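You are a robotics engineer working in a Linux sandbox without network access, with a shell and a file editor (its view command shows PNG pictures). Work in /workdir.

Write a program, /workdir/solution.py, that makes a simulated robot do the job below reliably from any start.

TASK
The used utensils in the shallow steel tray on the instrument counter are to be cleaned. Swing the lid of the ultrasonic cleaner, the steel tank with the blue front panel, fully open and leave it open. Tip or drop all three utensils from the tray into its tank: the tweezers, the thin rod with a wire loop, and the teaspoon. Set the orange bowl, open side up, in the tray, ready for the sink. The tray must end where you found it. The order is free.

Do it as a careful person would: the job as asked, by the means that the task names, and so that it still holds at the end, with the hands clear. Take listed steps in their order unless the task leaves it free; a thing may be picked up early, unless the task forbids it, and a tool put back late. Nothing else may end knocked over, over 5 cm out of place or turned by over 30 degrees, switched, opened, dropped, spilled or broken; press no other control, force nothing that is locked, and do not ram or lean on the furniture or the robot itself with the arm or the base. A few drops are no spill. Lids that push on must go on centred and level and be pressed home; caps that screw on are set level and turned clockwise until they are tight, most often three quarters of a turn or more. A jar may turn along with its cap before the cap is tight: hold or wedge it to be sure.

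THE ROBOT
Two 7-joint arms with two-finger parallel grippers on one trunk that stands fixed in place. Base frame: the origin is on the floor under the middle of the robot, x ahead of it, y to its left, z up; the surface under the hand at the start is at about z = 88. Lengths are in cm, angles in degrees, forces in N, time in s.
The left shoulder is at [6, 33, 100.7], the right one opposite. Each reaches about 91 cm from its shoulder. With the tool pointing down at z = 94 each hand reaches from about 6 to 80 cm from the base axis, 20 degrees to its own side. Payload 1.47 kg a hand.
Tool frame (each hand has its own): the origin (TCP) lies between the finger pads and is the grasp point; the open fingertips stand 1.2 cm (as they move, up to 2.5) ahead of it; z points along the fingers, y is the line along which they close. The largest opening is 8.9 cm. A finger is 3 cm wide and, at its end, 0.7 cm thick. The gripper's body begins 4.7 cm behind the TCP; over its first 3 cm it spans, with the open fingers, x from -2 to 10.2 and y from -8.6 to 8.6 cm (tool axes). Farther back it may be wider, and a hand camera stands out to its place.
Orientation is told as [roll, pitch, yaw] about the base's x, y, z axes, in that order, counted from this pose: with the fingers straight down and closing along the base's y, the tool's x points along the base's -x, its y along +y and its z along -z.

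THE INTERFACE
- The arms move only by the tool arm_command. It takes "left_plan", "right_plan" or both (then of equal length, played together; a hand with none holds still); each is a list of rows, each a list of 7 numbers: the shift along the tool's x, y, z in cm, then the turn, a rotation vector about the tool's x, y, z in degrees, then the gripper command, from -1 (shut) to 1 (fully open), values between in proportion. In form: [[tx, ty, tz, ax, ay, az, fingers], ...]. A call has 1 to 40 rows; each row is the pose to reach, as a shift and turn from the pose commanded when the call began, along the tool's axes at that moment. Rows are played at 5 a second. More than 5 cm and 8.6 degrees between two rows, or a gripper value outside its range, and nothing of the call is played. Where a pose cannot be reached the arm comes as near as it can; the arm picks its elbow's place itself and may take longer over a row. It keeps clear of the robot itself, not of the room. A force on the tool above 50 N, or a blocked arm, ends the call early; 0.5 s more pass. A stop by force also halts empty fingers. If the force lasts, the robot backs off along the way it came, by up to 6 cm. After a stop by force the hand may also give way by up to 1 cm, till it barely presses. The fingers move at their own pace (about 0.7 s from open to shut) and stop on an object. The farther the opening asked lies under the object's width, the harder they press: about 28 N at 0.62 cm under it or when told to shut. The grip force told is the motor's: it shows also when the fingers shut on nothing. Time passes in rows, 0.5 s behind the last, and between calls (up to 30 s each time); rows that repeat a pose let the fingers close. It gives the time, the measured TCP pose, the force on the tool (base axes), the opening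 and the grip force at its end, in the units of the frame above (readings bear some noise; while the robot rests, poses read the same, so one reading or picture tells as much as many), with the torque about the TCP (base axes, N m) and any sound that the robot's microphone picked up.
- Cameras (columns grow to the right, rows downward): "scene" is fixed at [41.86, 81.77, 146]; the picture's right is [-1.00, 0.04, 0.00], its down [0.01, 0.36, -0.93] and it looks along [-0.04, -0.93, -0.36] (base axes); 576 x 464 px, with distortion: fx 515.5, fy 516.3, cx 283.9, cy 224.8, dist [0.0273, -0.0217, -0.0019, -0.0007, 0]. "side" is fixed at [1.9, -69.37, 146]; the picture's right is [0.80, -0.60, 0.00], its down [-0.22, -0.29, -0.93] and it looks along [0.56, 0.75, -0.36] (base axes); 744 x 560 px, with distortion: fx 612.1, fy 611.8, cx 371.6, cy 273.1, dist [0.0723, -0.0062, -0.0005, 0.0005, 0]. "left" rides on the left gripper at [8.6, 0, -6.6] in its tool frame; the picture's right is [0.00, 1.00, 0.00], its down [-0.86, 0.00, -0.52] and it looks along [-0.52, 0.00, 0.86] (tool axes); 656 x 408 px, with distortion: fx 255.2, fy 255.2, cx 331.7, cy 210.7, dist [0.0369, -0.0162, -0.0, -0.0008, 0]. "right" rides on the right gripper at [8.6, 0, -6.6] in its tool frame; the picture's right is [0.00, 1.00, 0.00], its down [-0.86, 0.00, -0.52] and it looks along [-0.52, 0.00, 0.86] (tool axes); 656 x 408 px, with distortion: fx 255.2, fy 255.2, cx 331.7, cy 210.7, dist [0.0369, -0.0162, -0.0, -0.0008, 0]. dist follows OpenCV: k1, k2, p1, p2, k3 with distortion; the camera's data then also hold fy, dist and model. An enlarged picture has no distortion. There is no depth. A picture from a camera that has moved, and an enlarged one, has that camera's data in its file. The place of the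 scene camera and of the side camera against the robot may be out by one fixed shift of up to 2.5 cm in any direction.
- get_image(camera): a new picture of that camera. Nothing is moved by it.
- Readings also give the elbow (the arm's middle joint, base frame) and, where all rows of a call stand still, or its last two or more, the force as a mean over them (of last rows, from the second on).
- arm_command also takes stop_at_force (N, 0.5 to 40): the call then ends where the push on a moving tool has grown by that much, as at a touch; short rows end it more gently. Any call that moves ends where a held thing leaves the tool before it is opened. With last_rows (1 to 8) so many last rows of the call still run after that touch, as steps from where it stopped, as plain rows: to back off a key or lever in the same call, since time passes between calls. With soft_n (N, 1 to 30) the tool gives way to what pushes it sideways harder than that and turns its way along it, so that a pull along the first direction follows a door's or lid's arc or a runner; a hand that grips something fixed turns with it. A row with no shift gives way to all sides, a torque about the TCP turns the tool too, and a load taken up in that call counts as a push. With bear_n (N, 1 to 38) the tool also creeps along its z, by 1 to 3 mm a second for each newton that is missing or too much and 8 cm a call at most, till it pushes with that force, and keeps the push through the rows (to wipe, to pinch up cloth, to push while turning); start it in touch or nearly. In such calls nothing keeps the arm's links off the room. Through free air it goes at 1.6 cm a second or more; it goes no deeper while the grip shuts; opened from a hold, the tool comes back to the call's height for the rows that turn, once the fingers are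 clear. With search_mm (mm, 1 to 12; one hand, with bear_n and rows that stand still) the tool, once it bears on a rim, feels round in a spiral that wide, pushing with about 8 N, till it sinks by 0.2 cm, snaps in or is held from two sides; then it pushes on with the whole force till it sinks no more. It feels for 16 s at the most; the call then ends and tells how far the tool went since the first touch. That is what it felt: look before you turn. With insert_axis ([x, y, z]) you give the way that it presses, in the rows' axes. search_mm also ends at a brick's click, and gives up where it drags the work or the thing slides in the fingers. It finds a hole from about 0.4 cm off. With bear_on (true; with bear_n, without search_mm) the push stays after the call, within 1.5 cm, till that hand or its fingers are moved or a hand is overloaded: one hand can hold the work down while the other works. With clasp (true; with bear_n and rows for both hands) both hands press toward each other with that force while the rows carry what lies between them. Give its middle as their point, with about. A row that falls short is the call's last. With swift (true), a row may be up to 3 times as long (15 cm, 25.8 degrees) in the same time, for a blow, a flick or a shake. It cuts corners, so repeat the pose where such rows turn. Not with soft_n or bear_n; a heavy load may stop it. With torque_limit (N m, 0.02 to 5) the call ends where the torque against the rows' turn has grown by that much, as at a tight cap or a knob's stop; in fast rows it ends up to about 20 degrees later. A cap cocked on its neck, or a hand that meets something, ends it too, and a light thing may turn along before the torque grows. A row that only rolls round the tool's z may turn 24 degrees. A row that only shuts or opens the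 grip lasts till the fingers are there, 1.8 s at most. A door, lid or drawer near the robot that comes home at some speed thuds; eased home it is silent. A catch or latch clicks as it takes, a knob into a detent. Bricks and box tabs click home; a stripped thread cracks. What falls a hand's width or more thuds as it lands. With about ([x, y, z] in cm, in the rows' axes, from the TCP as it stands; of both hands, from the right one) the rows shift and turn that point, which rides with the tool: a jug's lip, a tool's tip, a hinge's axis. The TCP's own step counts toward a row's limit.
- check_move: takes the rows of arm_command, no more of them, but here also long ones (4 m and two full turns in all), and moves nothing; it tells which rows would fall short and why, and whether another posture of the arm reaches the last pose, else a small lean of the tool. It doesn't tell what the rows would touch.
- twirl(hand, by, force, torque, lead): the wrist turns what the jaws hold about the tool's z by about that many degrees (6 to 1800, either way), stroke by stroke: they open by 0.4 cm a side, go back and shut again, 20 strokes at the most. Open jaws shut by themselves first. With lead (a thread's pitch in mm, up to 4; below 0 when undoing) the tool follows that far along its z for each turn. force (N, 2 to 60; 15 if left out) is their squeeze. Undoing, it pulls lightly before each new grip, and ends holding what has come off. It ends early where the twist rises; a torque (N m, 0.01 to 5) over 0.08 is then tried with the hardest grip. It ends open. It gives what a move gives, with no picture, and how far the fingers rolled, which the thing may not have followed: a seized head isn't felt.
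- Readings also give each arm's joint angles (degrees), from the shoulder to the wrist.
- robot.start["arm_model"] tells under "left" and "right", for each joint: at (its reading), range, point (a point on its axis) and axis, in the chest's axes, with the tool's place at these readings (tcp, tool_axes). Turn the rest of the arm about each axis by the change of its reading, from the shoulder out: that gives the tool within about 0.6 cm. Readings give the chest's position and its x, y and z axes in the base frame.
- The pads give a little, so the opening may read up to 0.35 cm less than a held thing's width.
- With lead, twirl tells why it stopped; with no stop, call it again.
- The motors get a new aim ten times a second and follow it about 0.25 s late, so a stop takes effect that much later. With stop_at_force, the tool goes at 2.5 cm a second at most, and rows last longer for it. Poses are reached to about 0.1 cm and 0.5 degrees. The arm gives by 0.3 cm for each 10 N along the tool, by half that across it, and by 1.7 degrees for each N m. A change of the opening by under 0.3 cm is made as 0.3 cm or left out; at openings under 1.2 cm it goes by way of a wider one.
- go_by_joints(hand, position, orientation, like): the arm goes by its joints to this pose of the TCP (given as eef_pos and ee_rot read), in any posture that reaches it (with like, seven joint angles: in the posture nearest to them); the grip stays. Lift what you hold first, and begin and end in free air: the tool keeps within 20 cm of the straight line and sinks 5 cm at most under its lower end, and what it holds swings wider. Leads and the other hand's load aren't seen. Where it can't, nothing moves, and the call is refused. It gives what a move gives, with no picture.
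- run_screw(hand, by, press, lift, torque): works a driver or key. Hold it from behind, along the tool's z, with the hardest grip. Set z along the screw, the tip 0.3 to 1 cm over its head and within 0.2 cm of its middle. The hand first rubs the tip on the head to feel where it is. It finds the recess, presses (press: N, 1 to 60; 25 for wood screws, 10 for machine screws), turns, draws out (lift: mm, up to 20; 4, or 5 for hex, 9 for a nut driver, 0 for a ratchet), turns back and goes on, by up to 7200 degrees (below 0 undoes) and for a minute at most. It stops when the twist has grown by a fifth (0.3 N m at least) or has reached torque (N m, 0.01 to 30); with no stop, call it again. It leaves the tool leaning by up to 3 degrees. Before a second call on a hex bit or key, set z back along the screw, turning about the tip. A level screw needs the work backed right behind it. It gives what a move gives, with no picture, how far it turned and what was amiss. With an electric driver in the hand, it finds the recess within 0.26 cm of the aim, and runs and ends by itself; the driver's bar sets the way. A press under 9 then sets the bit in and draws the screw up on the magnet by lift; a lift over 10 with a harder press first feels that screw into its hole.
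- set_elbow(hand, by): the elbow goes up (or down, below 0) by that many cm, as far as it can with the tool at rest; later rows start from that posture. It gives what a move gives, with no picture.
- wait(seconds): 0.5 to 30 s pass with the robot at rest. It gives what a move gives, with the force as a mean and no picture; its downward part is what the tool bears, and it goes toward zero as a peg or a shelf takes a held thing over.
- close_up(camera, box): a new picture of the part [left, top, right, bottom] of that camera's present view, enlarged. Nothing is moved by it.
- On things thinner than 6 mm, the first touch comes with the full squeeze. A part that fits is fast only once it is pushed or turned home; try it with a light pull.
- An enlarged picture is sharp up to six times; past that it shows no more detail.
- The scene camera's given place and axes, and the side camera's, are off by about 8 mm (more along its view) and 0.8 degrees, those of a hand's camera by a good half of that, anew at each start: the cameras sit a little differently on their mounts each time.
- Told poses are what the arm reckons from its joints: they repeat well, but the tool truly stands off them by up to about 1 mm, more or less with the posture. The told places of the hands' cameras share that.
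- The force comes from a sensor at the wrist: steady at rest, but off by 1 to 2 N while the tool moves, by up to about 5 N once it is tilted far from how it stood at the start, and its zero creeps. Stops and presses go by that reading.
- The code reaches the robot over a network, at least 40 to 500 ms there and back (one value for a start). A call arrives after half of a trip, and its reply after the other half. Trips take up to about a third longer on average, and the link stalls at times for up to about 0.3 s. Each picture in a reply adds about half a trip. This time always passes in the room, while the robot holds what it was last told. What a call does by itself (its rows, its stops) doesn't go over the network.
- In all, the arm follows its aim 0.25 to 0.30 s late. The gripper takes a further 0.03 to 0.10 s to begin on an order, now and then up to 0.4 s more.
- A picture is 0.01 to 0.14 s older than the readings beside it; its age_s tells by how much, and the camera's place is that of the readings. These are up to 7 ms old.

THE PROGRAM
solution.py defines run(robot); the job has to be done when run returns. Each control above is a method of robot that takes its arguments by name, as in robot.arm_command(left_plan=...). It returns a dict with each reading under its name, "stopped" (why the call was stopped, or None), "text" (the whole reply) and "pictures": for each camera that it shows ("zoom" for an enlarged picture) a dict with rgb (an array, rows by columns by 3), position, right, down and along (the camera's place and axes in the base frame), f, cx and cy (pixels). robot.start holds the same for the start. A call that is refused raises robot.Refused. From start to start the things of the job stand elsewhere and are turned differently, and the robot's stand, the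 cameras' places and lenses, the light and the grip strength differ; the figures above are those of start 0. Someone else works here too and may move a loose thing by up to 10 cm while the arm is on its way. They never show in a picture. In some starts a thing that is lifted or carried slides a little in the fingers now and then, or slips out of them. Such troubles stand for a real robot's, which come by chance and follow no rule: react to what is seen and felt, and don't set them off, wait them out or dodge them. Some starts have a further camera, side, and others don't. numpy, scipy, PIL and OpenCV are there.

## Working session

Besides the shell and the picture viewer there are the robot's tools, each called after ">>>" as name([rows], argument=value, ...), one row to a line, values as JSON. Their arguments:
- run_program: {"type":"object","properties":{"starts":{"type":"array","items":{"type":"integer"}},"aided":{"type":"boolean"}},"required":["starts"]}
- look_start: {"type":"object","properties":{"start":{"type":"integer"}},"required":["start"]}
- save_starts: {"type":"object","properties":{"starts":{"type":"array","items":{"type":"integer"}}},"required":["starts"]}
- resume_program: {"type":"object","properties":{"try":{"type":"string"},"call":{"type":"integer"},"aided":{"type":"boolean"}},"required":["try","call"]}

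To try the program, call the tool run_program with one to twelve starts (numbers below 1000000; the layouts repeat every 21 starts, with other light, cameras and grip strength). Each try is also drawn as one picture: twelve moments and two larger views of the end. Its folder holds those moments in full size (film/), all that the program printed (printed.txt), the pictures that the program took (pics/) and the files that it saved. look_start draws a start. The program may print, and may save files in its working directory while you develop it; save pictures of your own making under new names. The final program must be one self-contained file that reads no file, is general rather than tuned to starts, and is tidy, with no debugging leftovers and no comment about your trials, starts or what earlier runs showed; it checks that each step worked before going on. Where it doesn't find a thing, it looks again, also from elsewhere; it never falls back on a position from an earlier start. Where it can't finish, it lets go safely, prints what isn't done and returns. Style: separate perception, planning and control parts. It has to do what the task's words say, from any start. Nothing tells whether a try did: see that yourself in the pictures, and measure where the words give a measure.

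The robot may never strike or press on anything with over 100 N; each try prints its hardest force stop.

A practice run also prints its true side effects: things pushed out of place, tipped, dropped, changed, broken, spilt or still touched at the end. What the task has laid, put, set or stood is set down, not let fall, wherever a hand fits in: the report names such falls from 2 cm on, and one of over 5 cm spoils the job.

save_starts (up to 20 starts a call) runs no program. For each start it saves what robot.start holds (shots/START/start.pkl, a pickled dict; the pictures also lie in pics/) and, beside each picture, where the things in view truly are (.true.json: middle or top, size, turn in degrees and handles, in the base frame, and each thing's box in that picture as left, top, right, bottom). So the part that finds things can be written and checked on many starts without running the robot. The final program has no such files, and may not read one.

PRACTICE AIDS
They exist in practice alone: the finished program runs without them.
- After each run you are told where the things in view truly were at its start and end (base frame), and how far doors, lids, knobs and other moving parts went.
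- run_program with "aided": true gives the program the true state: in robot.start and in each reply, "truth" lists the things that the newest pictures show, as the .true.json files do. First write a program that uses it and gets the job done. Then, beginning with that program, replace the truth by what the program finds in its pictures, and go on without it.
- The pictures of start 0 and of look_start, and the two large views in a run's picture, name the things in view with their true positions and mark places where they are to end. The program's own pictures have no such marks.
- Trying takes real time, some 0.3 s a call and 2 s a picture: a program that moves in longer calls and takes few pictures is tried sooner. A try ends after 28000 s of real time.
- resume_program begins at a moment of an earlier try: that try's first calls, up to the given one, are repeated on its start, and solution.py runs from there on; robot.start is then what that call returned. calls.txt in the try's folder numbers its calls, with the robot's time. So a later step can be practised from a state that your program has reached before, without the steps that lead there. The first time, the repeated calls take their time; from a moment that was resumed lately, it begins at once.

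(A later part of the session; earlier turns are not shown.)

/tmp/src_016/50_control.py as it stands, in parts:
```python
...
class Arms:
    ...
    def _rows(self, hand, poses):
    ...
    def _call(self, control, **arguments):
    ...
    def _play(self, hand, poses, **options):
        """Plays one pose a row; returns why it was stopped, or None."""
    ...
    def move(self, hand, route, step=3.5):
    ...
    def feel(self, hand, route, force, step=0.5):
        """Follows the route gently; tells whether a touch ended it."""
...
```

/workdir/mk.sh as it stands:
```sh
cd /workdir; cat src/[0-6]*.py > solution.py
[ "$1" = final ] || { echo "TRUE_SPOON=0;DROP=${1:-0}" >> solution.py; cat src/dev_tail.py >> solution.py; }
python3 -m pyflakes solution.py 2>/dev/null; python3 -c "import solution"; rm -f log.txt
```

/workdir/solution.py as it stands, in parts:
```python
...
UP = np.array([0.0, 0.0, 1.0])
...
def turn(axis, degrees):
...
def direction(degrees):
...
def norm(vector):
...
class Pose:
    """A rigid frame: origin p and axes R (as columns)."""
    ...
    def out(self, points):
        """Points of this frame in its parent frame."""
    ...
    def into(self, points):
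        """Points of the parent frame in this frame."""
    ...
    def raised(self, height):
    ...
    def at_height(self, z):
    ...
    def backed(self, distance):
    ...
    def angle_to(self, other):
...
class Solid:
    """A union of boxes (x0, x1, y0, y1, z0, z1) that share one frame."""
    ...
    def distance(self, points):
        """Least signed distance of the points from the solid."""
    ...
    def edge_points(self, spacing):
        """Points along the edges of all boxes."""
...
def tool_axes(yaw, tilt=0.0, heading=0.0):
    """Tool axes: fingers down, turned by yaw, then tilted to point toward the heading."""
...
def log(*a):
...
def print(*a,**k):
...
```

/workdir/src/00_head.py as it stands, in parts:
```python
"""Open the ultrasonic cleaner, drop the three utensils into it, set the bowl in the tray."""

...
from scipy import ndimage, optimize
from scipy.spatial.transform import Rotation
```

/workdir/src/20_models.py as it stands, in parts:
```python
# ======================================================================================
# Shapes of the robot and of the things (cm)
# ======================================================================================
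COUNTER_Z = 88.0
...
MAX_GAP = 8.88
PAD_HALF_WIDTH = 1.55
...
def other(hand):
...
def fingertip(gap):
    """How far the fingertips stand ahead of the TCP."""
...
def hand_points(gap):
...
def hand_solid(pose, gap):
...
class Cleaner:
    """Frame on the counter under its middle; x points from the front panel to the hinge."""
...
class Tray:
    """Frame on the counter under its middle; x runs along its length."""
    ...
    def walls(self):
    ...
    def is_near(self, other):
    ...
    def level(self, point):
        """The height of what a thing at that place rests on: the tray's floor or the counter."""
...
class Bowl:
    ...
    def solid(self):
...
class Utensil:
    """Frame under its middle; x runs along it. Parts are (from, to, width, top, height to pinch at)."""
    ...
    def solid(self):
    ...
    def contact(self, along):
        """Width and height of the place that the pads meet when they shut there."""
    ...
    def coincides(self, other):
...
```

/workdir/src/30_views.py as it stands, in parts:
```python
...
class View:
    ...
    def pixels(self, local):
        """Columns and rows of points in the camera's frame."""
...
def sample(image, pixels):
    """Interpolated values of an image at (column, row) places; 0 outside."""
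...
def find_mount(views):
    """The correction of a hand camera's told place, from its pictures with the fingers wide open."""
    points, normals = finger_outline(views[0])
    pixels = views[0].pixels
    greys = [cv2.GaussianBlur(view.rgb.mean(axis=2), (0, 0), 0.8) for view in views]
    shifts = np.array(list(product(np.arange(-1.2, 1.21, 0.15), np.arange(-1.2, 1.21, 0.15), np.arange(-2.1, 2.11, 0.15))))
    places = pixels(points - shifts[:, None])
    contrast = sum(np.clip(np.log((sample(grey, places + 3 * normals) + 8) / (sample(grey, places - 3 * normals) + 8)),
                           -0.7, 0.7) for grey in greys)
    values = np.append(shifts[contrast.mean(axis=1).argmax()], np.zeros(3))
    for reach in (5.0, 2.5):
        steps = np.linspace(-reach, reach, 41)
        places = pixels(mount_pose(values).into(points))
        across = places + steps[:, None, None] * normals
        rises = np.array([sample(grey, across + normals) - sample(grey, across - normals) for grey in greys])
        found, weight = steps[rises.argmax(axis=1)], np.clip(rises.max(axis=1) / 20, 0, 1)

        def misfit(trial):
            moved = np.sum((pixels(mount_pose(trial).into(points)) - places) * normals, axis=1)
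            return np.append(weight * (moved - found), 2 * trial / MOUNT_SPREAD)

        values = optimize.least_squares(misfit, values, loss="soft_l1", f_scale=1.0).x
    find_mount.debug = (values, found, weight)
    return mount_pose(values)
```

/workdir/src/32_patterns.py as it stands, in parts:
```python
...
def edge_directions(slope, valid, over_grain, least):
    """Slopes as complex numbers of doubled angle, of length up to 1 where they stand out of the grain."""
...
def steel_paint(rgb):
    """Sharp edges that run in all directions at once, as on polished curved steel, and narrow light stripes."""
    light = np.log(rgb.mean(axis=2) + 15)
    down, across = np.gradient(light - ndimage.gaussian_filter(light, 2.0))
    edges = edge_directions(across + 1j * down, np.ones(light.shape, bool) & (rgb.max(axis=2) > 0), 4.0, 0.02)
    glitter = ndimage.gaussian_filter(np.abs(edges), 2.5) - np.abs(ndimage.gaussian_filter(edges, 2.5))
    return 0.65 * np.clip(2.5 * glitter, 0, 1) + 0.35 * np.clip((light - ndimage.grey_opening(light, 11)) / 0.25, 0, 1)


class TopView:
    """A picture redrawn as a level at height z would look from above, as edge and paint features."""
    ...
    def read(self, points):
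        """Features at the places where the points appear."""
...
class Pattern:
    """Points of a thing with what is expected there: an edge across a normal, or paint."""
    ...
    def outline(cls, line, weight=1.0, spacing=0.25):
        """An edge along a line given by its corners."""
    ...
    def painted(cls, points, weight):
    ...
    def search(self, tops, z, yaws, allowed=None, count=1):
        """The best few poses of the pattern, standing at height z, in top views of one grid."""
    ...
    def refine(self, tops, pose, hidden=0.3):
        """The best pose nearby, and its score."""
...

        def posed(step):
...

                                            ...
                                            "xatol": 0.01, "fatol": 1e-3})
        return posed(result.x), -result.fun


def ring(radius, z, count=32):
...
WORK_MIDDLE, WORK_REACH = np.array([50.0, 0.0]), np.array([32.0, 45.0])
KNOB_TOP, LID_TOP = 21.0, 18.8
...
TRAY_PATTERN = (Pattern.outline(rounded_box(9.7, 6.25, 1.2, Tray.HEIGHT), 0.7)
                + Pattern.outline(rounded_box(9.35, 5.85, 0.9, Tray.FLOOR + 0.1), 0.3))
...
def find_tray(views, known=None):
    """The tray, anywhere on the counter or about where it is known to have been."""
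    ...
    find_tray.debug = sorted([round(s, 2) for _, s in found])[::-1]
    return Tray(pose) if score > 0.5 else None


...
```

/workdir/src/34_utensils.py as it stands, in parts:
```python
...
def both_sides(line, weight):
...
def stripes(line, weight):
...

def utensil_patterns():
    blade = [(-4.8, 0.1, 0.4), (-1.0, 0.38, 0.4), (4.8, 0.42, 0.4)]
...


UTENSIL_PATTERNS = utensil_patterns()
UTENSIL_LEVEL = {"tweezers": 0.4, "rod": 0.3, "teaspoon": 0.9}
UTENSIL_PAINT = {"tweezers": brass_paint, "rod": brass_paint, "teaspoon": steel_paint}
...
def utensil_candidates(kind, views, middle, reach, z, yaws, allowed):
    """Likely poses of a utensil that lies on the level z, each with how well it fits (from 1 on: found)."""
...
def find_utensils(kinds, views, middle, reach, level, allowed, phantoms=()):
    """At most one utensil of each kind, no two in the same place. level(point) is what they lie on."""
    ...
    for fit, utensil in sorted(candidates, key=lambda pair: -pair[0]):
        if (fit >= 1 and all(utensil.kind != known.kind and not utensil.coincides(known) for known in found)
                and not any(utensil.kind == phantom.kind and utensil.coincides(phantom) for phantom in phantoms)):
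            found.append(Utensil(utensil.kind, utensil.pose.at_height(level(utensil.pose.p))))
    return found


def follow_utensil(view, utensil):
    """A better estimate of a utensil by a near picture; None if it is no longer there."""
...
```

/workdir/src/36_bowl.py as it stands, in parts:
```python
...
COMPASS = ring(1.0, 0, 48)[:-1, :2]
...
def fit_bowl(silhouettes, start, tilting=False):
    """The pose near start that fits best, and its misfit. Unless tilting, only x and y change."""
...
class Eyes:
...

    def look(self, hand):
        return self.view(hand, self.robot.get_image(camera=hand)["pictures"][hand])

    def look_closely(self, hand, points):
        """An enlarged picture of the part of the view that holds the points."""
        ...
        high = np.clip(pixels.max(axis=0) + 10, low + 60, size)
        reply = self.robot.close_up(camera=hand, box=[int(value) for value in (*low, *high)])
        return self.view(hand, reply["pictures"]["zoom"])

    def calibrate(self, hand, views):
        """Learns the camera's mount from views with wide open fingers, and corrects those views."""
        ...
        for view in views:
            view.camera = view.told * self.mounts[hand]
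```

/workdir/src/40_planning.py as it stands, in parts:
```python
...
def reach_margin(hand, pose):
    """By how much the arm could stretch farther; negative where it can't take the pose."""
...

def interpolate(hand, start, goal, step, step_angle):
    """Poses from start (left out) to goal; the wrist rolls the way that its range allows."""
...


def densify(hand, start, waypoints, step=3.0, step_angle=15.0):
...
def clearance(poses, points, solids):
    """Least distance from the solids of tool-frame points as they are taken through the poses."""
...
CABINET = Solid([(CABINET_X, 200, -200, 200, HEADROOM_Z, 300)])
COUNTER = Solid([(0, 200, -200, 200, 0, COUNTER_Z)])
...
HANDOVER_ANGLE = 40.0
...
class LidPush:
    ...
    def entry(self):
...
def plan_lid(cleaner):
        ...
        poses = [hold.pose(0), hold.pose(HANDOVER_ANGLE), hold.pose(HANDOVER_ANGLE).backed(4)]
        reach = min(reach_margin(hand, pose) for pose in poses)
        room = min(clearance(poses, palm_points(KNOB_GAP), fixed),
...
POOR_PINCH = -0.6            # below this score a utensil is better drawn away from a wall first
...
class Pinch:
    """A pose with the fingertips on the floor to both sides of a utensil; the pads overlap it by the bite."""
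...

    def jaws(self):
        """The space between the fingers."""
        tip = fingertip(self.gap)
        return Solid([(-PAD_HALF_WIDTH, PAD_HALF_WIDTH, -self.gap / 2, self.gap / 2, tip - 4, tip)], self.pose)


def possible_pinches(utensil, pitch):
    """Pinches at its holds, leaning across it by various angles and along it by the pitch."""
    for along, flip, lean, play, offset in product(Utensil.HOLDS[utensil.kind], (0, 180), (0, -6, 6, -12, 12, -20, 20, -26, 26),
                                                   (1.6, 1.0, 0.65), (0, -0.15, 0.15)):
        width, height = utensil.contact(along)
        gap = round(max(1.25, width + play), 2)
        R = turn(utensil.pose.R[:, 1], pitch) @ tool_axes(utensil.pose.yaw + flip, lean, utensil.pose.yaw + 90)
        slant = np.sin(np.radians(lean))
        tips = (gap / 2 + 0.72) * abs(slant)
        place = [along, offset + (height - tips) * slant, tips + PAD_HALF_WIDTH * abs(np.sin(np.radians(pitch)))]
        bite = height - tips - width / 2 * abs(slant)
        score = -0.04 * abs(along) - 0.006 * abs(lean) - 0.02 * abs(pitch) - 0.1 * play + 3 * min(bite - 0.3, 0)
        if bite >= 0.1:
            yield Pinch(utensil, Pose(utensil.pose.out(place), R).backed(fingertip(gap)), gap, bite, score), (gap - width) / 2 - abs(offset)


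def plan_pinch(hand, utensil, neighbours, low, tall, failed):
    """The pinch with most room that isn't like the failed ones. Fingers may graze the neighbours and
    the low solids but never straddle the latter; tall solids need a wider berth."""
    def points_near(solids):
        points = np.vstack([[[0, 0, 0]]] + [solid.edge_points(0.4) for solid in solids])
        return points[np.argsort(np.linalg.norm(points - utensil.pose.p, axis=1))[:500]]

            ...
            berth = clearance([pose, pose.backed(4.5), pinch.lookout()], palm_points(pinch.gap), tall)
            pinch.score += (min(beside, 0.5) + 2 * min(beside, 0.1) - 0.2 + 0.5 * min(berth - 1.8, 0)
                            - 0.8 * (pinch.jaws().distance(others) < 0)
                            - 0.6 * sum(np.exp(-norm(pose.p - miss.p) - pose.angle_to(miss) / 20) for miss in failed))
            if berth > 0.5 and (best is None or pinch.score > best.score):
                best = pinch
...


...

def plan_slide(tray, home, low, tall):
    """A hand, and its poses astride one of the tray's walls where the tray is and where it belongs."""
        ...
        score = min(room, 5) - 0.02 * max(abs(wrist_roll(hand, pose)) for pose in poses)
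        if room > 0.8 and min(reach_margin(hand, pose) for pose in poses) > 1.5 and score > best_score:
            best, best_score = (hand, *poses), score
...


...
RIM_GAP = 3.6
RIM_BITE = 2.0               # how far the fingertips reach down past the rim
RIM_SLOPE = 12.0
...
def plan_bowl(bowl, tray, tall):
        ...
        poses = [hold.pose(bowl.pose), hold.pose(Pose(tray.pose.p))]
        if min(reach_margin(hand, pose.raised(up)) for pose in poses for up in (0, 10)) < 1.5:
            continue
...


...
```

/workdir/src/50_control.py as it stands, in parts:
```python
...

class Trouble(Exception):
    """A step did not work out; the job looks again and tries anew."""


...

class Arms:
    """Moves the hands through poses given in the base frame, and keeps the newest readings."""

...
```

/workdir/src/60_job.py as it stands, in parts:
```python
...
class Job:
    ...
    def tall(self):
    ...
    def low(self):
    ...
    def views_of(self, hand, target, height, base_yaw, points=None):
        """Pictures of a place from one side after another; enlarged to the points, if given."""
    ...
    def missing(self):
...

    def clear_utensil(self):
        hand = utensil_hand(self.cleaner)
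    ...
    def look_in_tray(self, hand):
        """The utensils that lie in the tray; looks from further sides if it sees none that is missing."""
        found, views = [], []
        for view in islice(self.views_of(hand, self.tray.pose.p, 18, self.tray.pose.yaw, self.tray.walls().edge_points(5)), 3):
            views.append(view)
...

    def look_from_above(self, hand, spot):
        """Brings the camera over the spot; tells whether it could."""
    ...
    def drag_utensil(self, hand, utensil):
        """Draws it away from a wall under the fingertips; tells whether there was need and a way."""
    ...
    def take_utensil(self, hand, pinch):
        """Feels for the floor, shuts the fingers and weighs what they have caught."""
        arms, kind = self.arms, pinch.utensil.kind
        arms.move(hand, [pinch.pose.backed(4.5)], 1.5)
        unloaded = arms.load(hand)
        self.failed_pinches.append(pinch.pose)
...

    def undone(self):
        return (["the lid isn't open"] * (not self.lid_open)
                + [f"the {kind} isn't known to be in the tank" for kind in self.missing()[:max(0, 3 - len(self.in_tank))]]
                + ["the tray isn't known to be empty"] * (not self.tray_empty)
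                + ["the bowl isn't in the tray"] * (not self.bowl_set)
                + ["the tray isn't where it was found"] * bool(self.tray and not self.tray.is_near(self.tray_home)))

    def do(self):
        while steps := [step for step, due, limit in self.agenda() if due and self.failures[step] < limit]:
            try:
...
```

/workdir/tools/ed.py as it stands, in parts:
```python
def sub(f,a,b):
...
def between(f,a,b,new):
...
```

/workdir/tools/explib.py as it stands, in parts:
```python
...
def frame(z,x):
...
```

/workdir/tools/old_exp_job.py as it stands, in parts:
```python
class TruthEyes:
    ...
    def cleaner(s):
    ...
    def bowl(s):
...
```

```bash
cd /workdir; cat tools/ed.py; cp -r src src_bak_$(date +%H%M); sed -i '/\.debug = /d' src/3*.py; awk 'length>110 {print FILENAME":"FNR": "length}' src/[0-6]*.py | wc -l;  awk 'length>115 {print FILENAME":"FNR": "length": "$0}' src/[0-6]*.py
```

```text
def sub(f,a,b):
    f='/workdir/src/'+f;s=open(f).read();assert s.count(a)==1,(f,a,s.count(a));open(f,'w').write(s.replace(a,b))
def between(f,a,b,new):
    f='/workdir/src/'+f;s=open(f).read();i=s.index(a);j=s.index(b,i) if b else len(s);open(f,'w').write(s[:i]+new+s[j:])
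55
src/20_models.py:154: 116:              "teaspoon": [(-7.0, -4.5, 0.8, 0.4, 0.2), (-4.5, -3.0, 0.75, 0.65, 0.45), (-3.0, -1.5, 0.65, 1.0, 0.7),
src/30_views.py:87: 123:     shifts = np.array(list(product(np.arange(-1.2, 1.21, 0.15), np.arange(-1.2, 1.21, 0.15), np.arange(-2.1, 2.11, 0.15))))
src/30_views.py:89: 119:     contrast = sum(np.clip(np.log((sample(grey, places + 3 * normals) + 8) / (sample(grey, places - 3 * normals) + 8)),
src/32_patterns.py:39: 119:     return 0.65 * np.clip(2.5 * glitter, 0, 1) + 0.35 * np.clip((light - ndimage.grey_opening(light, 11)) / 0.25, 0, 1)
src/32_patterns.py:127: 122:         result = optimize.minimize(lambda step: -self.score(tops, posed(step), hidden), np.zeros(3), method="Nelder-Mead",
src/32_patterns.py:128: 120:                                    options={"initial_simplex": np.vstack([np.zeros(3), 1.5 * tops[0].cell * np.eye(3)]),
src/32_patterns.py:165: 120:     knob_tops = [TopView(view, WORK_MIDDLE, WORK_REACH, COUNTER_Z + KNOB_TOP - 0.2, 0.25, dark_paint) for view in views]
src/32_patterns.py:189: 121:     found = [TRAY_PATTERN.refine(tops, pose) for pose in TRAY_PATTERN.search(tops, COUNTER_Z, range(0, 180, 3), count=3)]
src/32_patterns.py:190: 120:     pose, score = max(found, key=lambda pair: pair[1] + (0.08 if known and norm(pair[0].p - known.pose.p) < 0.8 else 0))
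src/34_utensils.py:21: 117:                 + stripes([(5.2, 0.3, 0.4), (6.2, 0.3, 0.4)], -0.1) + stripes([(-5.2, 0, 0.4), (-6.2, 0, 0.4)], -0.1)
src/34_utensils.py:23: 118:     rod = (stripes([(-2.9, 0.12, 0.35), (2.9, 0.12, 0.35)], 0.55) + stripes([(-5.0, 0.7, 0.3), (5.0, 0.7, 0.3)], -0.5)
src/34_utensils.py:34: 124:                 + Pattern.outline(scoop[2], 0.4, 0.15) + Pattern.painted(scoop[:3], 0.7) + Pattern.painted(scoop[3], -0.15))
src/34_utensils.py:58: 119:         candidates += utensil_candidates(kind, views, middle, reach, level(middle), yaws, lambda pose: allowed(pose.p))
src/36_bowl.py:58: 119:         if len(silhouette.ways) > len(COMPASS) / 2 and np.all(np.abs(silhouette.place[:2] - WORK_MIDDLE) < WORK_REACH):
src/40_planning.py:217: 128:     for along, flip, lean, play, offset in product(Utensil.HOLDS[utensil.kind], (0, 180), (0, -6, 6, -12, 12, -20, 20, -26, 26),
src/40_planning.py:228: 140:             yield Pinch(utensil, Pose(utensil.pose.out(place), R).backed(fingertip(gap)), gap, bite, score), (gap - width) / 2 - abs(offset)
src/40_planning.py:252: 118:                             - 0.6 * sum(np.exp(-norm(pose.p - miss.p) - pose.angle_to(miss) / 20) for miss in failed))
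src/40_planning.py:264: 122:     lacks = {solid: need - solid.distance([place + UP]) for solids, need in ((low, 2.3), (tall, 6.3)) for solid in solids}
src/40_planning.py:321: 117:         room = min(clearance(poses, hand_points(RIM_GAP), tall), 2 * clearance(poses[:1], hand_points(RIM_GAP), low))
src/40_planning.py:419: 118:     spots = [between + [0, aside, 0] for aside in (0, 18, -18)] + [tray.pose.p + [0, aside, 0] for aside in (12, -12)]
src/60_job.py:183: 116:             arms.feel(push.hand, [push.pose(a) for a in np.arange(angle, HANDOVER_ANGLE, -5)] + push.entry()[:1], 8)
src/60_job.py:221: 127:         for view in islice(self.views_of(hand, self.tray.pose.p, 18, self.tray.pose.yaw, self.tray.walls().edge_points(5)), 3):
src/60_job.py:255: 126:                 found = find_utensils(self.missing(), [view], rim, 20, lambda point: rim[2], cleaner.rim_bears, self.phantoms)
src/60_job.py:274: 130:         pinches = [plan_pinch(hand, utensil, [u for u in found if u is not utensil], self.low(), self.tall(), self.failed_pinches)
src/60_job.py:277: 119:         if (pinch is None or pinch.score < POOR_PINCH) and any(self.drag_utensil(hand, utensil) for utensil in wanted):
src/60_job.py:369: 123:             self.travel(hand, pinch.pose.backed(4.5), held=pinch.pose.into(pinch.utensil.solid().edge_points(2)), step=2.5)
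src/60_job.py:405: 118:         for place in ([self.bowl.pose.p] if self.bowl else []) + [self.tray.pose.p + [0, y, 0] for y in (20, 0, -20)]:
src/60_job.py:488: 121:                 (self.clear_utensil, self.lid_open and len(self.in_tank) < len(Utensil.PARTS) and self.searches < 2, 16),
src/60_job.py:495: 122:                 + [f"the {kind} isn't known to be in the tank" for kind in self.missing()[:max(0, 3 - len(self.in_tank))]]
src/60_job.py:498: 116:                 + ["the tray isn't where it was found"] * bool(self.tray and not self.tray.is_near(self.tray_home)))
```

```bash
cd /workdir; awk 'length>110 && length<=115 {print FILENAME":"FNR": "length": "$0}' src/[0-6]*.py; which black yapf autopep8 ruff; python3 -m pyflakes --version
```

```text
src/30_views.py:11: 112:         self.told = Pose(picture["position"], np.column_stack([picture[k] for k in ("right", "down", "along")]))
src/30_views.py:76: 114:         across, down = np.ptp(view.pixels(line), axis=0) * np.sign(np.diff(view.pixels(line[[0, -1]]), axis=0)[0])
src/32_patterns.py:34: 112:     """Sharp edges that run in all directions at once, as on polished curved steel, and narrow light stripes."""
src/34_utensils.py:62: 114:                 and not any(utensil.kind == phantom.kind and utensil.coincides(phantom) for phantom in phantoms)):
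src/36_bowl.py:23: 111:             outlines += [contour[:, 0].astype(float) for contour in contours if cv2.contourArea(contour) > 300]
src/36_bowl.py:73: 114:     fits = [fit for fit in fits if fit[0] < min(1.0, 2 * fits[0][0] + 0.15) and norm(fit[1].p - fits[0][1].p) < 4]
src/40_planning.py:81: 113:         room = clearance(poses, points, solids) + min(0.0, min(reach_margin(hand, pose) for pose in poses) - 1.0)
src/40_planning.py:146: 111:     return min(np.arange(0, Cleaner.OPEN_ANGLE + 10, 0.5), key=lambda angle: norm(move.pose(angle).p - pose.p))
src/40_planning.py:212: 111:         return Solid([(-PAD_HALF_WIDTH, PAD_HALF_WIDTH, -self.gap / 2, self.gap / 2, tip - 4, tip)], self.pose)
src/40_planning.py:221: 111:         R = turn(utensil.pose.R[:, 1], pitch) @ tool_axes(utensil.pose.yaw + flip, lean, utensil.pose.yaw + 90)
src/40_planning.py:224: 113:         place = [along, offset + (height - tips) * slant, tips + PAD_HALF_WIDTH * abs(np.sin(np.radians(pitch)))]
src/40_planning.py:226: 112:         score = -0.04 * abs(along) - 0.006 * abs(lean) - 0.02 * abs(pitch) - 0.1 * play + 3 * min(bite - 0.3, 0)
src/40_planning.py:284: 111:     """Two poses that hold the utensil lengthwise and clear of the walls: just over the tank, and low in it."""
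src/40_planning.py:319: 114:         on_tray = Pose((half - Tray.WALL / 2) * direction(side) + UP, tool_axes(side + flip)).backed(fingertip(0))
src/40_planning.py:342: 111:         self.on_bowl = Pose(rim, tool_axes(side + flip, RIM_SLOPE, side + 180)).backed(fingertip(0) - RIM_BITE)
src/40_planning.py:432: 115:     return [yaw for offset in (0, 90, 45, 135) for yaw in sorted((base + offset, base + offset + 180), key=strain)]
src/50_control.py:60: 111:             stopped = self._call(self.robot.arm_command, **{hand + "_plan": self._rows(hand, part)}, **options)
src/50_control.py:80: 114:         return self._play(hand, densify(hand, self.pose(hand), route, step, 6.0), stop_at_force=force) is not None
src/60_job.py:40: 112:         solids = self.tall() + self.low() + [COUNTER, hand_solid(arms.pose(other(hand)), arms.gap(other(hand)))]
src/60_job.py:94: 115:             pair = [self.eyes.look(hand)] + [view for view in [self.first_views[hand]] if view.gap > MAX_GAP - 0.1]
src/60_job.py:228: 111:             found = find_utensils(Utensil.PARTS, views, self.tray.pose.p, 12, self.tray.level, self.tray.holds)
src/60_job.py:229: 115:             if len(self.in_tank) >= len(Utensil.PARTS) or any(utensil.kind in self.missing() for utensil in found):
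src/60_job.py:242: 112:         """Looks for the missing utensils on the counter and on the tank's rim, from one place after another."""
src/60_job.py:310: 112:         seen = follow_utensil(self.eyes.look_closely(hand, pinch.utensil.solid().edge_points(5)), pinch.utensil)
src/60_job.py:385: 112:         plan = plan_slide(self.tray, self.tray_home, [self.bowl.solid() if self.bowl else CABINET], self.tall())which: no black in (/usr/local/sbin:/usr/local/bin:/usr/sbin:/usr/bin:/sbin:/bin)
which: no yapf in (/usr/local/sbin:/usr/local/bin:/usr/sbin:/usr/bin:/sbin:/bin)
which: no autopep8 in (/usr/local/sbin:/usr/local/bin:/usr/sbin:/usr/bin:/sbin:/bin)
which: no ruff in (/usr/local/sbin:/usr/local/bin:/usr/sbin:/usr/bin:/sbin:/bin)
python3.13: No module named pyflakes
```

```bash
cd /workdir; cat > /tmp/e1.py <<'EOF'
exec(open('/workdir/tools/ed.py').read())
# head
sub('00_head.py','''from scipy.spatial.transform import Rotation
''','''from scipy.spatial.transform import Rotation


class Trouble(Exception):
    """A step did not work out; the job looks again and tries anew."""


class Dropped(Trouble):
    """A held thing has left the fingers."""

''')
between('50_control.py','class Trouble','class Arms','')
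sub('00_head.py','''"""Open the ultrasonic cleaner, drop the three utensils into it, set the bowl in the tray."""''',
'''"""Open the ultrasonic cleaner, drop the three utensils into it, and set the bowl in the tray.

Perception fits the things' shapes to pictures of the hand cameras, planning picks holds and routes
against those shapes, control moves the hands, and the job runs the steps and checks each of them.
Lengths are in cm, angles in degrees and forces in N.
"""''')
# models
between('20_models.py','             "teaspoon": [(-7.0','    HOLDS =','''             "teaspoon": [(-7.0, -4.5, 0.8, 0.4, 0.2), (-4.5, -3.0, 0.75, 0.65, 0.45),
                          (-3.0, -1.5, 0.65, 1.0, 0.7), (-1.5, 0.0, 0.6, 1.3, 1.0),
                          (0.0, 2.0, 0.5, 1.4, 1.2), (2.0, 7.0, 2.9, 1.4, 0.9)]}
''')
sub('20_models.py','# Shapes of the robot and of the things (cm)','# Shapes of the robot and of the things')
# views
sub('30_views.py','''        self.told = Pose(picture["position"], np.column_stack([picture[k] for k in ("right", "down", "along")]))
''','''        axes = np.column_stack([picture[name] for name in ("right", "down", "along")])
        self.told = Pose(picture["position"], axes)
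''')
sub('30_views.py','''        across, down = np.ptp(view.pixels(line), axis=0) * np.sign(np.diff(view.pixels(line[[0, -1]]), axis=0)[0])
''','''        across, down = view.pixels(line[-1]) - view.pixels(line[0])
''')
between('30_views.py','    shifts = np.array(list(product(','    values = np.append(shifts','''    aside, along = np.arange(-1.2, 1.21, 0.15), np.arange(-2.1, 2.11, 0.15)
    shifts = np.array(list(product(aside, aside, along)))
    places = pixels(points - shifts[:, None])
    outer, inner = places + 3 * normals, places - 3 * normals
    contrast = sum(np.clip(np.log((sample(grey, outer) + 8) / (sample(grey, inner) + 8)), -0.7, 0.7)
                   for grey in greys)
''')
# patterns
sub('32_patterns.py','"""Sharp edges that run in all directions at once, as on polished curved steel, and narrow light stripes."""',
 '"""Sharp edges in all directions at once, as on polished curved steel, and narrow light stripes."""')
sub('32_patterns.py','''    return 0.65 * np.clip(2.5 * glitter, 0, 1) + 0.35 * np.clip((light - ndimage.grey_opening(light, 11)) / 0.25, 0, 1)
''','''    gleam = light - ndimage.grey_opening(light, 11)
    return 0.65 * np.clip(2.5 * glitter, 0, 1) + 0.35 * np.clip(gleam / 0.25, 0, 1)
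''')
sub('32_patterns.py','''    edges = edge_directions(across + 1j * down, np.ones(light.shape, bool) & (rgb.max(axis=2) > 0), 4.0, 0.02)
''','''    edges = edge_directions(across + 1j * down, rgb.max(axis=2) > 0, 4.0, 0.02)
''')
between('32_patterns.py','        result = optimize.minimize(','        return posed(result.x)','''        simplex = np.vstack([np.zeros(3), 1.5 * tops[0].cell * np.eye(3)])
        result = optimize.minimize(lambda step: -self.score(tops, posed(step), hidden), np.zeros(3),
                                   method="Nelder-Mead",
                                   options={"initial_simplex": simplex, "xatol": 0.01, "fatol": 1e-3})
''')
sub('32_patterns.py','''    knob_tops = [TopView(view, WORK_MIDDLE, WORK_REACH, COUNTER_Z + KNOB_TOP - 0.2, 0.25, dark_paint) for view in views]
''','''    knob_tops = [TopView(view, WORK_MIDDLE, WORK_REACH, COUNTER_Z + KNOB_TOP - 0.2, 0.25, dark_paint)
                 for view in views]
''')
between('32_patterns.py','    found = [TRAY_PATTERN.refine','    return Tray(pose) if','''
    def merit(fit):
        return fit[1] + 0.08 * bool(known and norm(fit[0].p - known.pose.p) < 0.8)

    poses = TRAY_PATTERN.search(tops, COUNTER_Z, range(0, 180, 3), count=3)
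    pose, score = max((TRAY_PATTERN.refine(tops, pose) for pose in poses), key=merit)
''')
# utensils
between('34_utensils.py','def utensil_patterns','UTENSIL_LEVEL =','''def tweezers_pattern():
    blade = [(-4.8, 0.1, 0.4), (-1.0, 0.38, 0.4), (4.8, 0.42, 0.4)]
    return (stripes(blade, 0.75)
            + stripes([(-4.8, 0.8, 0.4), (4.8, 1.15, 0.4)], -0.5)
            + stripes([(5.2, 0.3, 0.4), (6.2, 0.3, 0.4)], -0.1)
            + stripes([(-5.2, 0, 0.4), (-6.2, 0, 0.4)], -0.1)
            + both_sides(np.add(blade, [0, 0.12, 0]), 0.4))


def rod_pattern():
    pattern = (stripes([(-2.9, 0.12, 0.35), (2.9, 0.12, 0.35)], 0.55)
               + stripes([(-5.0, 0.7, 0.3), (5.0, 0.7, 0.3)], -0.5)
               + both_sides([(-3.0, 0.3, 0.3), (3.0, 0.3, 0.3)], 0.15))
    for end in (-1, 1):
        pattern += (both_sides([(3.1 * end, 0.12, 0.3), (5.2 * end, 0.12, 0.3)], 0.08)
                    + stripes([(3.3 * end, 0.35, 0.3), (5.0 * end, 0.35, 0.3)], -0.08)
                    + Pattern.outline(ring(0.4, 0.3, 12) + [5.6 * end, 0, 0], 0.1, 0.15))
    return pattern


def teaspoon_pattern():
    handle = [(-6.9, 0.38, 0.15), (-4.5, 0.4, 0.3), (-2.5, 0.34, 0.65), (-0.6, 0.26, 1.05), (1.8, 0.2, 1.3)]
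    scoop = [ring(size, 0) * [2.4, 1.38, 0] + [4.6, 0, 1.05] for size in (0.4, 0.7, 1.0, 1.3)]
    return (stripes(np.multiply(handle, [1, 0.7, 1]), 0.55)
            + stripes(np.add(handle, [0, 0.35, 0]), -0.35)
            + stripes([(-7.6, 0.25, 0.15), (-9.0, 0.25, 0.15)], -0.15)
            + Pattern.outline(ring(0.35, 0.15, 12)[3:10] + [-6.7, 0, 0], 0.1, 0.1)
            + Pattern.outline(scoop[2], 0.4, 0.15)
            + Pattern.painted(scoop[:3], 0.7)
            + Pattern.painted(scoop[3], -0.15))


UTENSIL_PATTERNS = {"tweezers": tweezers_pattern(), "rod": rod_pattern(), "teaspoon": teaspoon_pattern()}
''')
sub('34_utensils.py','''        candidates += utensil_candidates(kind, views, middle, reach, level(middle), yaws, lambda pose: allowed(pose.p))
''','''        candidates += utensil_candidates(kind, views, middle, reach, level(middle), yaws,
                                         lambda pose: allowed(pose.p))
''')
between('34_utensils.py','        if (fit >= 1 and all(','            found.append(','''        is_new = all(utensil.kind != known.kind and not utensil.coincides(known) for known in found)
        is_phantom = any(utensil.kind == phantom.kind and utensil.coincides(phantom) for phantom in phantoms)
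        if fit >= 1 and is_new and not is_phantom:
''')
# bowl
sub('36_bowl.py','''            outlines += [contour[:, 0].astype(float) for contour in contours if cv2.contourArea(contour) > 300]
''','''            outlines += [line[:, 0].astype(float) for line in contours if cv2.contourArea(line) > 300]
''')
sub('36_bowl.py','''        if len(silhouette.ways) > len(COMPASS) / 2 and np.all(np.abs(silhouette.place[:2] - WORK_MIDDLE) < WORK_REACH):
''','''        on_counter = np.all(np.abs(silhouette.place[:2] - WORK_MIDDLE) < WORK_REACH)
        if on_counter and len(silhouette.ways) > len(COMPASS) / 2:
''')
sub('36_bowl.py','''    fits = [fit for fit in fits if fit[0] < min(1.0, 2 * fits[0][0] + 0.15) and norm(fit[1].p - fits[0][1].p) < 4]
    if not fits:
        return None
    start, silhouettes = fits[0][1], [fit[2] for fit in fits]
    pose, misfit = fit_bowl(silhouettes, start.at_height(tray.level(start.p)))
    if len(fits) > 1:
''','''    least, start, _ = fits[0]
    silhouettes = [silhouette for misfit, pose, silhouette in fits
                   if misfit < min(1.0, 2 * least + 0.15) and norm(pose.p - start.p) < 4]
    if not silhouettes:
        return None
    pose, misfit = fit_bowl(silhouettes, start.at_height(tray.level(start.p)))
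    if len(silhouettes) > 1:
''')
sub('36_bowl.py','''    def look(self, hand):
        return self.view(hand, self.robot.get_image(camera=hand)["pictures"][hand])
''','''    def _take(self, control, **arguments):
        try:
            return control(**arguments)["pictures"]
        except self.robot.Refused as refusal:
            raise Trouble(f"a picture was refused: {refusal}") from refusal

    def look(self, hand):
        return self.view(hand, self._take(self.robot.get_image, camera=hand)[hand])
''')
sub('36_bowl.py','''        reply = self.robot.close_up(camera=hand, box=[int(value) for value in (*low, *high)])
        return self.view(hand, reply["pictures"]["zoom"])
''','''        box = [int(value) for value in (*low, *high)]
        return self.view(hand, self._take(self.robot.close_up, camera=hand, box=box)["zoom"])
''')
sub('36_bowl.py','''            view.camera = view.told * self.mounts[hand]
''','''            view.camera = view.told * self.mounts[hand]


''')
# planning
sub('40_planning.py','''        room = clearance(poses, points, solids) + min(0.0, min(reach_margin(hand, pose) for pose in poses) - 1.0)
''','''        room = clearance(poses, points, solids) + min(0.0, least_reach(hand, poses) - 1.0)
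''')
sub('40_planning.py','''def interpolate(hand''','''def least_reach(hand, poses):
    return min(reach_margin(hand, pose) for pose in poses)


def interpolate(hand''')
f='/workdir/src/40_planning.py';s=open(f).read()
s=s.replace('reach = min(reach_margin(hand, pose) for pose in poses)','reach = least_reach(hand, poses)').replace('room > 0.8 and min(reach_margin(hand, pose) for pose in poses) > 1.5','room > 0.8 and least_reach(hand, poses) > 1.5')
s=s.replace('if min(reach_margin(hand, pose.raised(up)) for pose in poses for up in (0, 10)) < 1.5:','if least_reach(hand, poses + [pose.raised(10) for pose in poses]) < 1.5:')
open(f,'w').write(s)
sub('40_planning.py','''    return min(np.arange(0, Cleaner.OPEN_ANGLE + 10, 0.5), key=lambda angle: norm(move.pose(angle).p - pose.p))
''','''    angles = np.arange(0, Cleaner.OPEN_ANGLE + 10, 0.5)
    return min(angles, key=lambda angle: norm(move.pose(angle).p - pose.p))
''')
sub('40_planning.py','''        tip = fingertip(self.gap)
        return Solid([(-PAD_HALF_WIDTH, PAD_HALF_WIDTH, -self.gap / 2, self.gap / 2, tip - 4, tip)], self.pose)
''','''        tip, half = fingertip(self.gap), self.gap / 2
        return Solid([(-PAD_HALF_WIDTH, PAD_HALF_WIDTH, -half, half, tip - 4, tip)], self.pose)
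''')
between('40_planning.py','def possible_pinches','def plan_pinch','''def possible_pinches(utensil, pitch):
    """Pinches at its holds, leaning across it by various angles and along it by the pitch.
    Each comes with the room between the utensil and the nearer finger."""
    leans, plays, offsets = (0, -6, 6, -12, 12, -20, 20, -26, 26), (1.6, 1.0, 0.65), (0, -0.15, 0.15)
    yaw, pitching = utensil.pose.yaw, turn(utensil.pose.R[:, 1], pitch)
    corner = PAD_HALF_WIDTH * abs(np.sin(np.radians(pitch)))
    for along, flip, lean, play, offset in product(Utensil.HOLDS[utensil.kind], (0, 180), leans, plays, offsets):
        width, height = utensil.contact(along)
        gap = round(max(1.25, width + play), 2)
        slant = np.sin(np.radians(lean))
        tips = (gap / 2 + 0.72) * abs(slant)
        bite = height - tips - width / 2 * abs(slant)
        if bite < 0.1:
            continue
        place = utensil.pose.out([along, offset + (height - tips) * slant, tips + corner])
        pose = Pose(place, pitching @ tool_axes(yaw + flip, lean, yaw + 90)).backed(fingertip(gap))
        score = 3 * min(bite - 0.3, 0) - 0.04 * abs(along) - 0.006 * abs(lean) - 0.02 * abs(pitch) - 0.1 * play
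        yield Pinch(utensil, pose, gap, bite, score), (gap - width) / 2 - abs(offset)


''')
sub('40_planning.py','''            pinch.score += (min(beside, 0.5) + 2 * min(beside, 0.1) - 0.2 + 0.5 * min(berth - 1.8, 0)
                            - 0.8 * (pinch.jaws().distance(others) < 0)
                            - 0.6 * sum(np.exp(-norm(pose.p - miss.p) - pose.angle_to(miss) / 20) for miss in failed))
''','''            likeness = sum(np.exp(-norm(pose.p - miss.p) - pose.angle_to(miss) / 20) for miss in failed)
            pinch.score += (min(beside, 0.5) + 2 * min(beside, 0.1) - 0.2 + 0.5 * min(berth - 1.8, 0)
                            - 0.8 * (pinch.jaws().distance(others) < 0) - 0.6 * likeness)
''')
sub('40_planning.py','''    lacks = {solid: need - solid.distance([place + UP]) for solids, need in ((low, 2.3), (tall, 6.3)) for solid in solids}
''','''    lacks = {solid: need - solid.distance([place + UP])
             for solids, need in ((low, 2.3), (tall, 6.3)) for solid in solids}
''')
sub('40_planning.py','"""Two poses that hold the utensil lengthwise and clear of the walls: just over the tank, and low in it."""',
 '"""Two poses that hold the utensil lengthwise and clear of the walls: over the tank, and in it."""')
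sub('40_planning.py','''        on_tray = Pose((half - Tray.WALL / 2) * direction(side) + UP, tool_axes(side + flip)).backed(fingertip(0))
        poses = [tray.pose * on_tray, goal * on_tray]
        room = min(clearance(poses, hand_points(RIM_GAP), tall), 2 * clearance(poses[:1], hand_points(RIM_GAP), low))
''','''        tips = Pose((half - Tray.WALL / 2) * direction(side) + UP, tool_axes(side + flip))
        poses = [place * tips.backed(fingertip(0)) for place in (tray.pose, goal)]
        room = min(clearance(poses, hand_points(RIM_GAP), tall),
                   2 * clearance(poses[:1], hand_points(RIM_GAP), low))
''')
sub('40_planning.py','''        self.on_bowl = Pose(rim, tool_axes(side + flip, RIM_SLOPE, side + 180)).backed(fingertip(0) - RIM_BITE)
''','''        R = tool_axes(side + flip, RIM_SLOPE, side + 180)
        self.on_bowl = Pose(rim, R).backed(fingertip(0) - RIM_BITE)
''')
sub('40_planning.py','''    spots = [between + [0, aside, 0] for aside in (0, 18, -18)] + [tray.pose.p + [0, aside, 0] for aside in (12, -12)]
''','''    spots = [between + [0, aside, 0] for aside in (0, 18, -18)]
    spots += [tray.pose.p + [0, aside, 0] for aside in (12, -12)]
''')
sub('40_planning.py','''    return [yaw for offset in (0, 90, 45, 135) for yaw in sorted((base + offset, base + offset + 180), key=strain)]
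''','''    pairs = ((base + offset, base + offset + 180) for offset in (0, 90, 45, 135))
    return [yaw for pair in pairs for yaw in sorted(pair, key=strain)]


''')
# control
sub('50_control.py','''            stopped = self._call(self.robot.arm_command, **{hand + "_plan": self._rows(hand, part)}, **options)
''','''            plan = {hand + "_plan": self._rows(hand, part)}
            stopped = self._call(self.robot.arm_command, **plan, **options)
''')
sub('50_control.py','''        return self._play(hand, densify(hand, self.pose(hand), route, step, 6.0), stop_at_force=force) is not None
''','''        poses = densify(hand, self.pose(hand), route, step, 6.0)
        return self._play(hand, poses, stop_at_force=force) is not None
''')
# job
sub('60_job.py','''        solids = self.tall() + self.low() + [COUNTER, hand_solid(arms.pose(other(hand)), arms.gap(other(hand)))]
''','''        other_hand = hand_solid(arms.pose(other(hand)), arms.gap(other(hand)))
        solids = self.tall() + self.low() + [COUNTER, other_hand]
''')
sub('60_job.py','''            pair = [self.eyes.look(hand)] + [view for view in [self.first_views[hand]] if view.gap > MAX_GAP - 0.1]
            self.eyes.calibrate(hand, pair)
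            views += pair
''','''            own = [self.eyes.look(hand)]
            if self.first_views[hand].gap > MAX_GAP - 0.1:
                own.append(self.first_views[hand])
            self.eyes.calibrate(hand, own)
            views += own
''')
sub('60_job.py','''            arms.feel(push.hand, [push.pose(a) for a in np.arange(angle, HANDOVER_ANGLE, -5)] + push.entry()[:1], 8)
''','''            lowering = [push.pose(a) for a in np.arange(angle, HANDOVER_ANGLE, -5)]
            arms.feel(push.hand, lowering + push.entry()[:1], 8)
''')
between('60_job.py','        found, views = [], []\n','    def look_from_above','''        found, views, place = [], [], self.tray.pose
        for view in islice(self.views_of(hand, place.p, 18, place.yaw, self.tray.walls().edge_points(5)), 3):
            views.append(view)
            tray = find_tray(views, self.tray) or find_tray([self.eyes.look(hand)]) or self.tray
            has_moved, self.tray = not tray.is_near(self.tray), tray
            if has_moved:
                raise Trouble("the tray isn't where it was")
            found = find_utensils(Utensil.PARTS, views, tray.pose.p, 12, tray.level, tray.holds)
            if self.all_in_tank() or any(utensil.kind in self.missing() for utensil in found):
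                break
        return found

''')
sub('60_job.py','''    def clear_utensil(self):''','''    def all_in_tank(self):
        return len(self.in_tank) >= len(Utensil.PARTS)

    def clear_utensil(self):''')
sub('60_job.py','"""Looks for the missing utensils on the counter and on the tank\'s rim, from one place after another."""','"""Looks for the missing utensils on the counter and on the tank\'s rim, from place after place."""')
sub('60_job.py','''                found = find_utensils(self.missing(), [view], rim, 20, lambda point: rim[2], cleaner.rim_bears, self.phantoms)
''','''                found = find_utensils(self.missing(), [view], rim, 20, lambda point: rim[2],
                                      cleaner.rim_bears, self.phantoms)
''')
sub('60_job.py','''        pinches = [plan_pinch(hand, utensil, [u for u in found if u is not utensil], self.low(), self.tall(), self.failed_pinches)
                   for utensil in wanted]
''','''        pinches = [plan_pinch(hand, utensil, [neighbour for neighbour in found if neighbour is not utensil],
                              self.low(), self.tall(), self.failed_pinches) for utensil in wanted]
''')
sub('60_job.py','''        if (pinch is None or pinch.score < POOR_PINCH) and any(self.drag_utensil(hand, utensil) for utensil in wanted):
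''','''        is_poor = pinch is None or pinch.score < POOR_PINCH
        if is_poor and any(self.drag_utensil(hand, utensil) for utensil in wanted):
''')
sub('60_job.py','''        seen = follow_utensil(self.eyes.look_closely(hand, pinch.utensil.solid().edge_points(5)), pinch.utensil)
''','''        view = self.eyes.look_closely(hand, pinch.utensil.solid().edge_points(5))
        seen = follow_utensil(view, pinch.utensil)
''')
sub('40_planning.py','''    def jaws(self):''','''    def held_points(self):
        """The utensil in the tool's frame."""
        return self.pose.into(self.utensil.solid().edge_points(2))

    def jaws(self):''')
sub('60_job.py','''        arms, kind = self.arms, pinch.utensil.kind
        held = pinch.pose.into(pinch.utensil.solid().edge_points(2))
''','''        arms, kind, held = self.arms, pinch.utensil.kind, pinch.held_points()
''')
sub('60_job.py','held=pinch.pose.into(pinch.utensil.solid().edge_points(2)), step=2.5)','held=pinch.held_points(), step=2.5)')
sub('60_job.py','''        plan = plan_slide(self.tray, self.tray_home, [self.bowl.solid() if self.bowl else CABINET], self.tall())
''','''        plan = plan_slide(self.tray, self.tray_home, self.bowl, self.tall())
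''')
sub('40_planning.py','def plan_slide(tray, home, low, tall):','def plan_slide(tray, home, bowl, tall):')
sub('40_planning.py','''        room = min(clearance(poses, hand_points(RIM_GAP), tall),
                   2 * clearance(poses[:1], hand_points(RIM_GAP), low))
''','''        room = clearance(poses, hand_points(RIM_GAP), tall)
        if bowl:
            room = min(room, 2 * clearance(poses[:1], hand_points(RIM_GAP), [bowl.solid()]))
''')
sub('60_job.py','''        for place in ([self.bowl.pose.p] if self.bowl else []) + [self.tray.pose.p + [0, y, 0] for y in (20, 0, -20)]:
''','''        places = [self.bowl.pose.p] if self.bowl else []
        for place in places + [self.tray.pose.p + [0, aside, 0] for aside in (20, 0, -20)]:
''')
sub('60_job.py','self.lid_open and len(self.in_tank) < len(Utensil.PARTS) and self.searches < 2, 16)','self.lid_open and not self.all_in_tank() and self.searches < 2, 16)')
between('60_job.py','    def undone(self):','    def do(self):','''    def undone(self):
        faults = [("the lid isn't open", not self.lid_open),
                  ("not known to be in the tank: " + ", ".join(self.missing()), not self.all_in_tank()),
                  ("the tray isn't known to be empty", not self.tray_empty),
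                  ("the bowl isn't in the tray", not self.bowl_set),
                  ("the tray isn't where it was found", self.tray and not self.tray.is_near(self.tray_home))]
        return [fault for fault, applies in faults if applies]

''')
EOF
python3 /tmp/e1.py; sh mk.sh final; awk 'length>110 {print FILENAME":"FNR": "length": "$0}' solution.py; wc solution.py; grep -n -B3 -A3 '^# =====' solution.py | head -120
```

```text
solution.py:1073: 113:     for along, flip, lean, play, offset in product(Utensil.HOLDS[utensil.kind], (0, 180), leans, plays, offsets):
solution.py:1083: 111:         score = 3 * min(bite - 0.3, 0) - 0.04 * abs(along) - 0.006 * abs(lean) - 0.02 * abs(pitch) - 0.1 * play
 1908  9857 88499 solution.py
24-    """A held thing has left the fingers."""
25-
26-
27:# ======================================================================================
28-# Geometry
29:# ======================================================================================
30-
31-UP = np.array([0.0, 0.0, 1.0])
32-TOOL_DOWN = np.diag([-1.0, 1.0, -1.0])
--
138-    return bearing((turn(axis, -tilt) @ R @ TOOL_DOWN)[:, 0]), axis * tilt
139-
140-
141:# ======================================================================================
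142-# Shapes of the robot and of the things
143:# ======================================================================================
144-
145-COUNTER_Z = 88.0
146-HEADROOM_Z = 151.0           # wall cabinets hang over the rear of the counter ...
--
317-        along, aside, _ = np.abs(self.pose.into(other.pose.p))
318-        return along < 5 and aside < 0.6 and abs(wrap(self.pose.yaw - other.pose.yaw, 180)) < 12
319-
320:# ======================================================================================
321-# Perception
322:# ======================================================================================
323-
324-class View:
325-    """A hand camera's picture, freed of distortion. The mount corrects the camera's told place."""
--
841-            view.camera = view.told * self.mounts[hand]
842-
843-
844:# ======================================================================================
845-# Planning
846:# ======================================================================================
847-
848-def azimuth(hand, point):
849-    return bearing(point - SHOULDER[hand])
--
1294-    return [yaw for pair in pairs for yaw in sorted(pair, key=strain)]
1295-
1296-
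1297:# ======================================================================================
1298-# Control
1299:# ======================================================================================
1300-
1301-class Arms:
1302-    """Moves the hands through poses given in the base frame, and keeps the newest readings."""
--
1384-        return self.asked_gap[hand] == 0 and self.gap(hand) > 0.15
1385-
1386-
1387:# ======================================================================================
1388-# The job
1389:# ======================================================================================
1390-
1391-UTENSIL_WEIGHT = 1.2         # N; more than this in the fingers is not a utensil alone
1392-
```

```bash
cd /workdir; cat > /tmp/e2.py <<'EOF'
exec(open('/workdir/tools/ed.py').read())
sub('40_planning.py','''    leans, plays, offsets = (0, -6, 6, -12, 12, -20, 20, -26, 26), (1.6, 1.0, 0.65), (0, -0.15, 0.15)
''','''    choices = product(Utensil.HOLDS[utensil.kind], (0, 180), (0, -6, 6, -12, 12, -20, 20, -26, 26),
                      (1.6, 1.0, 0.65), (0, -0.15, 0.15))
''')
sub('40_planning.py','in product(Utensil.HOLDS[utensil.kind], (0, 180), leans, plays, offsets):','in choices:')
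sub('40_planning.py','''        score = 3 * min(bite - 0.3, 0) - 0.04 * abs(along) - 0.006 * abs(lean) - 0.02 * abs(pitch) - 0.1 * play
''','''        score = (3 * min(bite - 0.3, 0) - 0.1 * play
                 - 0.04 * abs(along) - 0.006 * abs(lean) - 0.02 * abs(pitch))
''')
open('/workdir/src/20_models.py','a').write('\n')
EOF
python3 /tmp/e2.py; sh mk.sh final; awk 'length>110 {print FILENAME":"FNR": "length": "$0}' solution.py
cat > tools/lint.py <<'EOF'
import ast,re,builtins,sys
s=open('/workdir/solution.py').read();t=ast.parse(s)
names=[n.id for n in ast.walk(t) if isinstance(n,ast.Name) and isinstance(n.ctx,ast.Load)]
attrs=[n.attr for n in ast.walk(t) if isinstance(n,ast.Attribute) and isinstance(n.ctx,ast.Load)]
for n in ast.walk(t):
    if isinstance(n,(ast.FunctionDef,ast.ClassDef)) and n.name not in names+attrs and not n.name.startswith('__'): print('unused def',n.name)
    if isinstance(n,(ast.Import,ast.ImportFrom)):
        for a in n.names:
            if (a.asname or a.name) not in names: print('unused import',a.name)
    if isinstance(n,ast.Name) and isinstance(n.ctx,ast.Store) and n.id not in names+attrs and n.id!='_': print('unused var',n.id,n.lineno)
    if isinstance(n,ast.Attribute) and isinstance(n.ctx,ast.Store) and n.attr not in attrs: print('unused attr',n.attr,n.lineno)
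import symtable
top=symtable.symtable(s,'s','exec');G={x.get_name() for x in top.get_symbols() if x.is_assigned() or x.is_imported() or x.is_namespace()}
def walk(tb):
    for x in tb.get_symbols():
        if x.is_global() and x.is_referenced() and x.get_name() not in G and not hasattr(builtins,x.get_name()): print('undefined',x.get_name(),tb.get_name())
        if tb.get_type()=='function' and x.is_local() and not x.is_referenced() and x.get_name() not in('_','self','cls','.0') and not any(x.get_name() in [y.get_name() for y in c.get_symbols()] for c in tb.get_children()): print('unused local',x.get_name(),tb.get_name())
    for c in tb.get_children(): walk(c)
walk(top)
EOF
python3 tools/lint.py
```

```text
unused local margin corners
unused local r solid
unused local h solid
unused local across find_mount
unused local stops outline
unused local half_x rounded_box
unused local half_y rounded_box
unused local z rounded_box
unused local quarter rounded_box
unused local middle find_tray
unused local reach find_tray
unused local middle utensil_candidates
unused local reach utensil_candidates
unused local step lambda
unused local least find_bowl
unused local points clearance
unused local inside entry
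unused local tips plan_slide
unused local between search_spots
unused local strain easy_yaws
unused local start _rows
unused local fingers _rows
unused local point lambda
unused local point lambda
```

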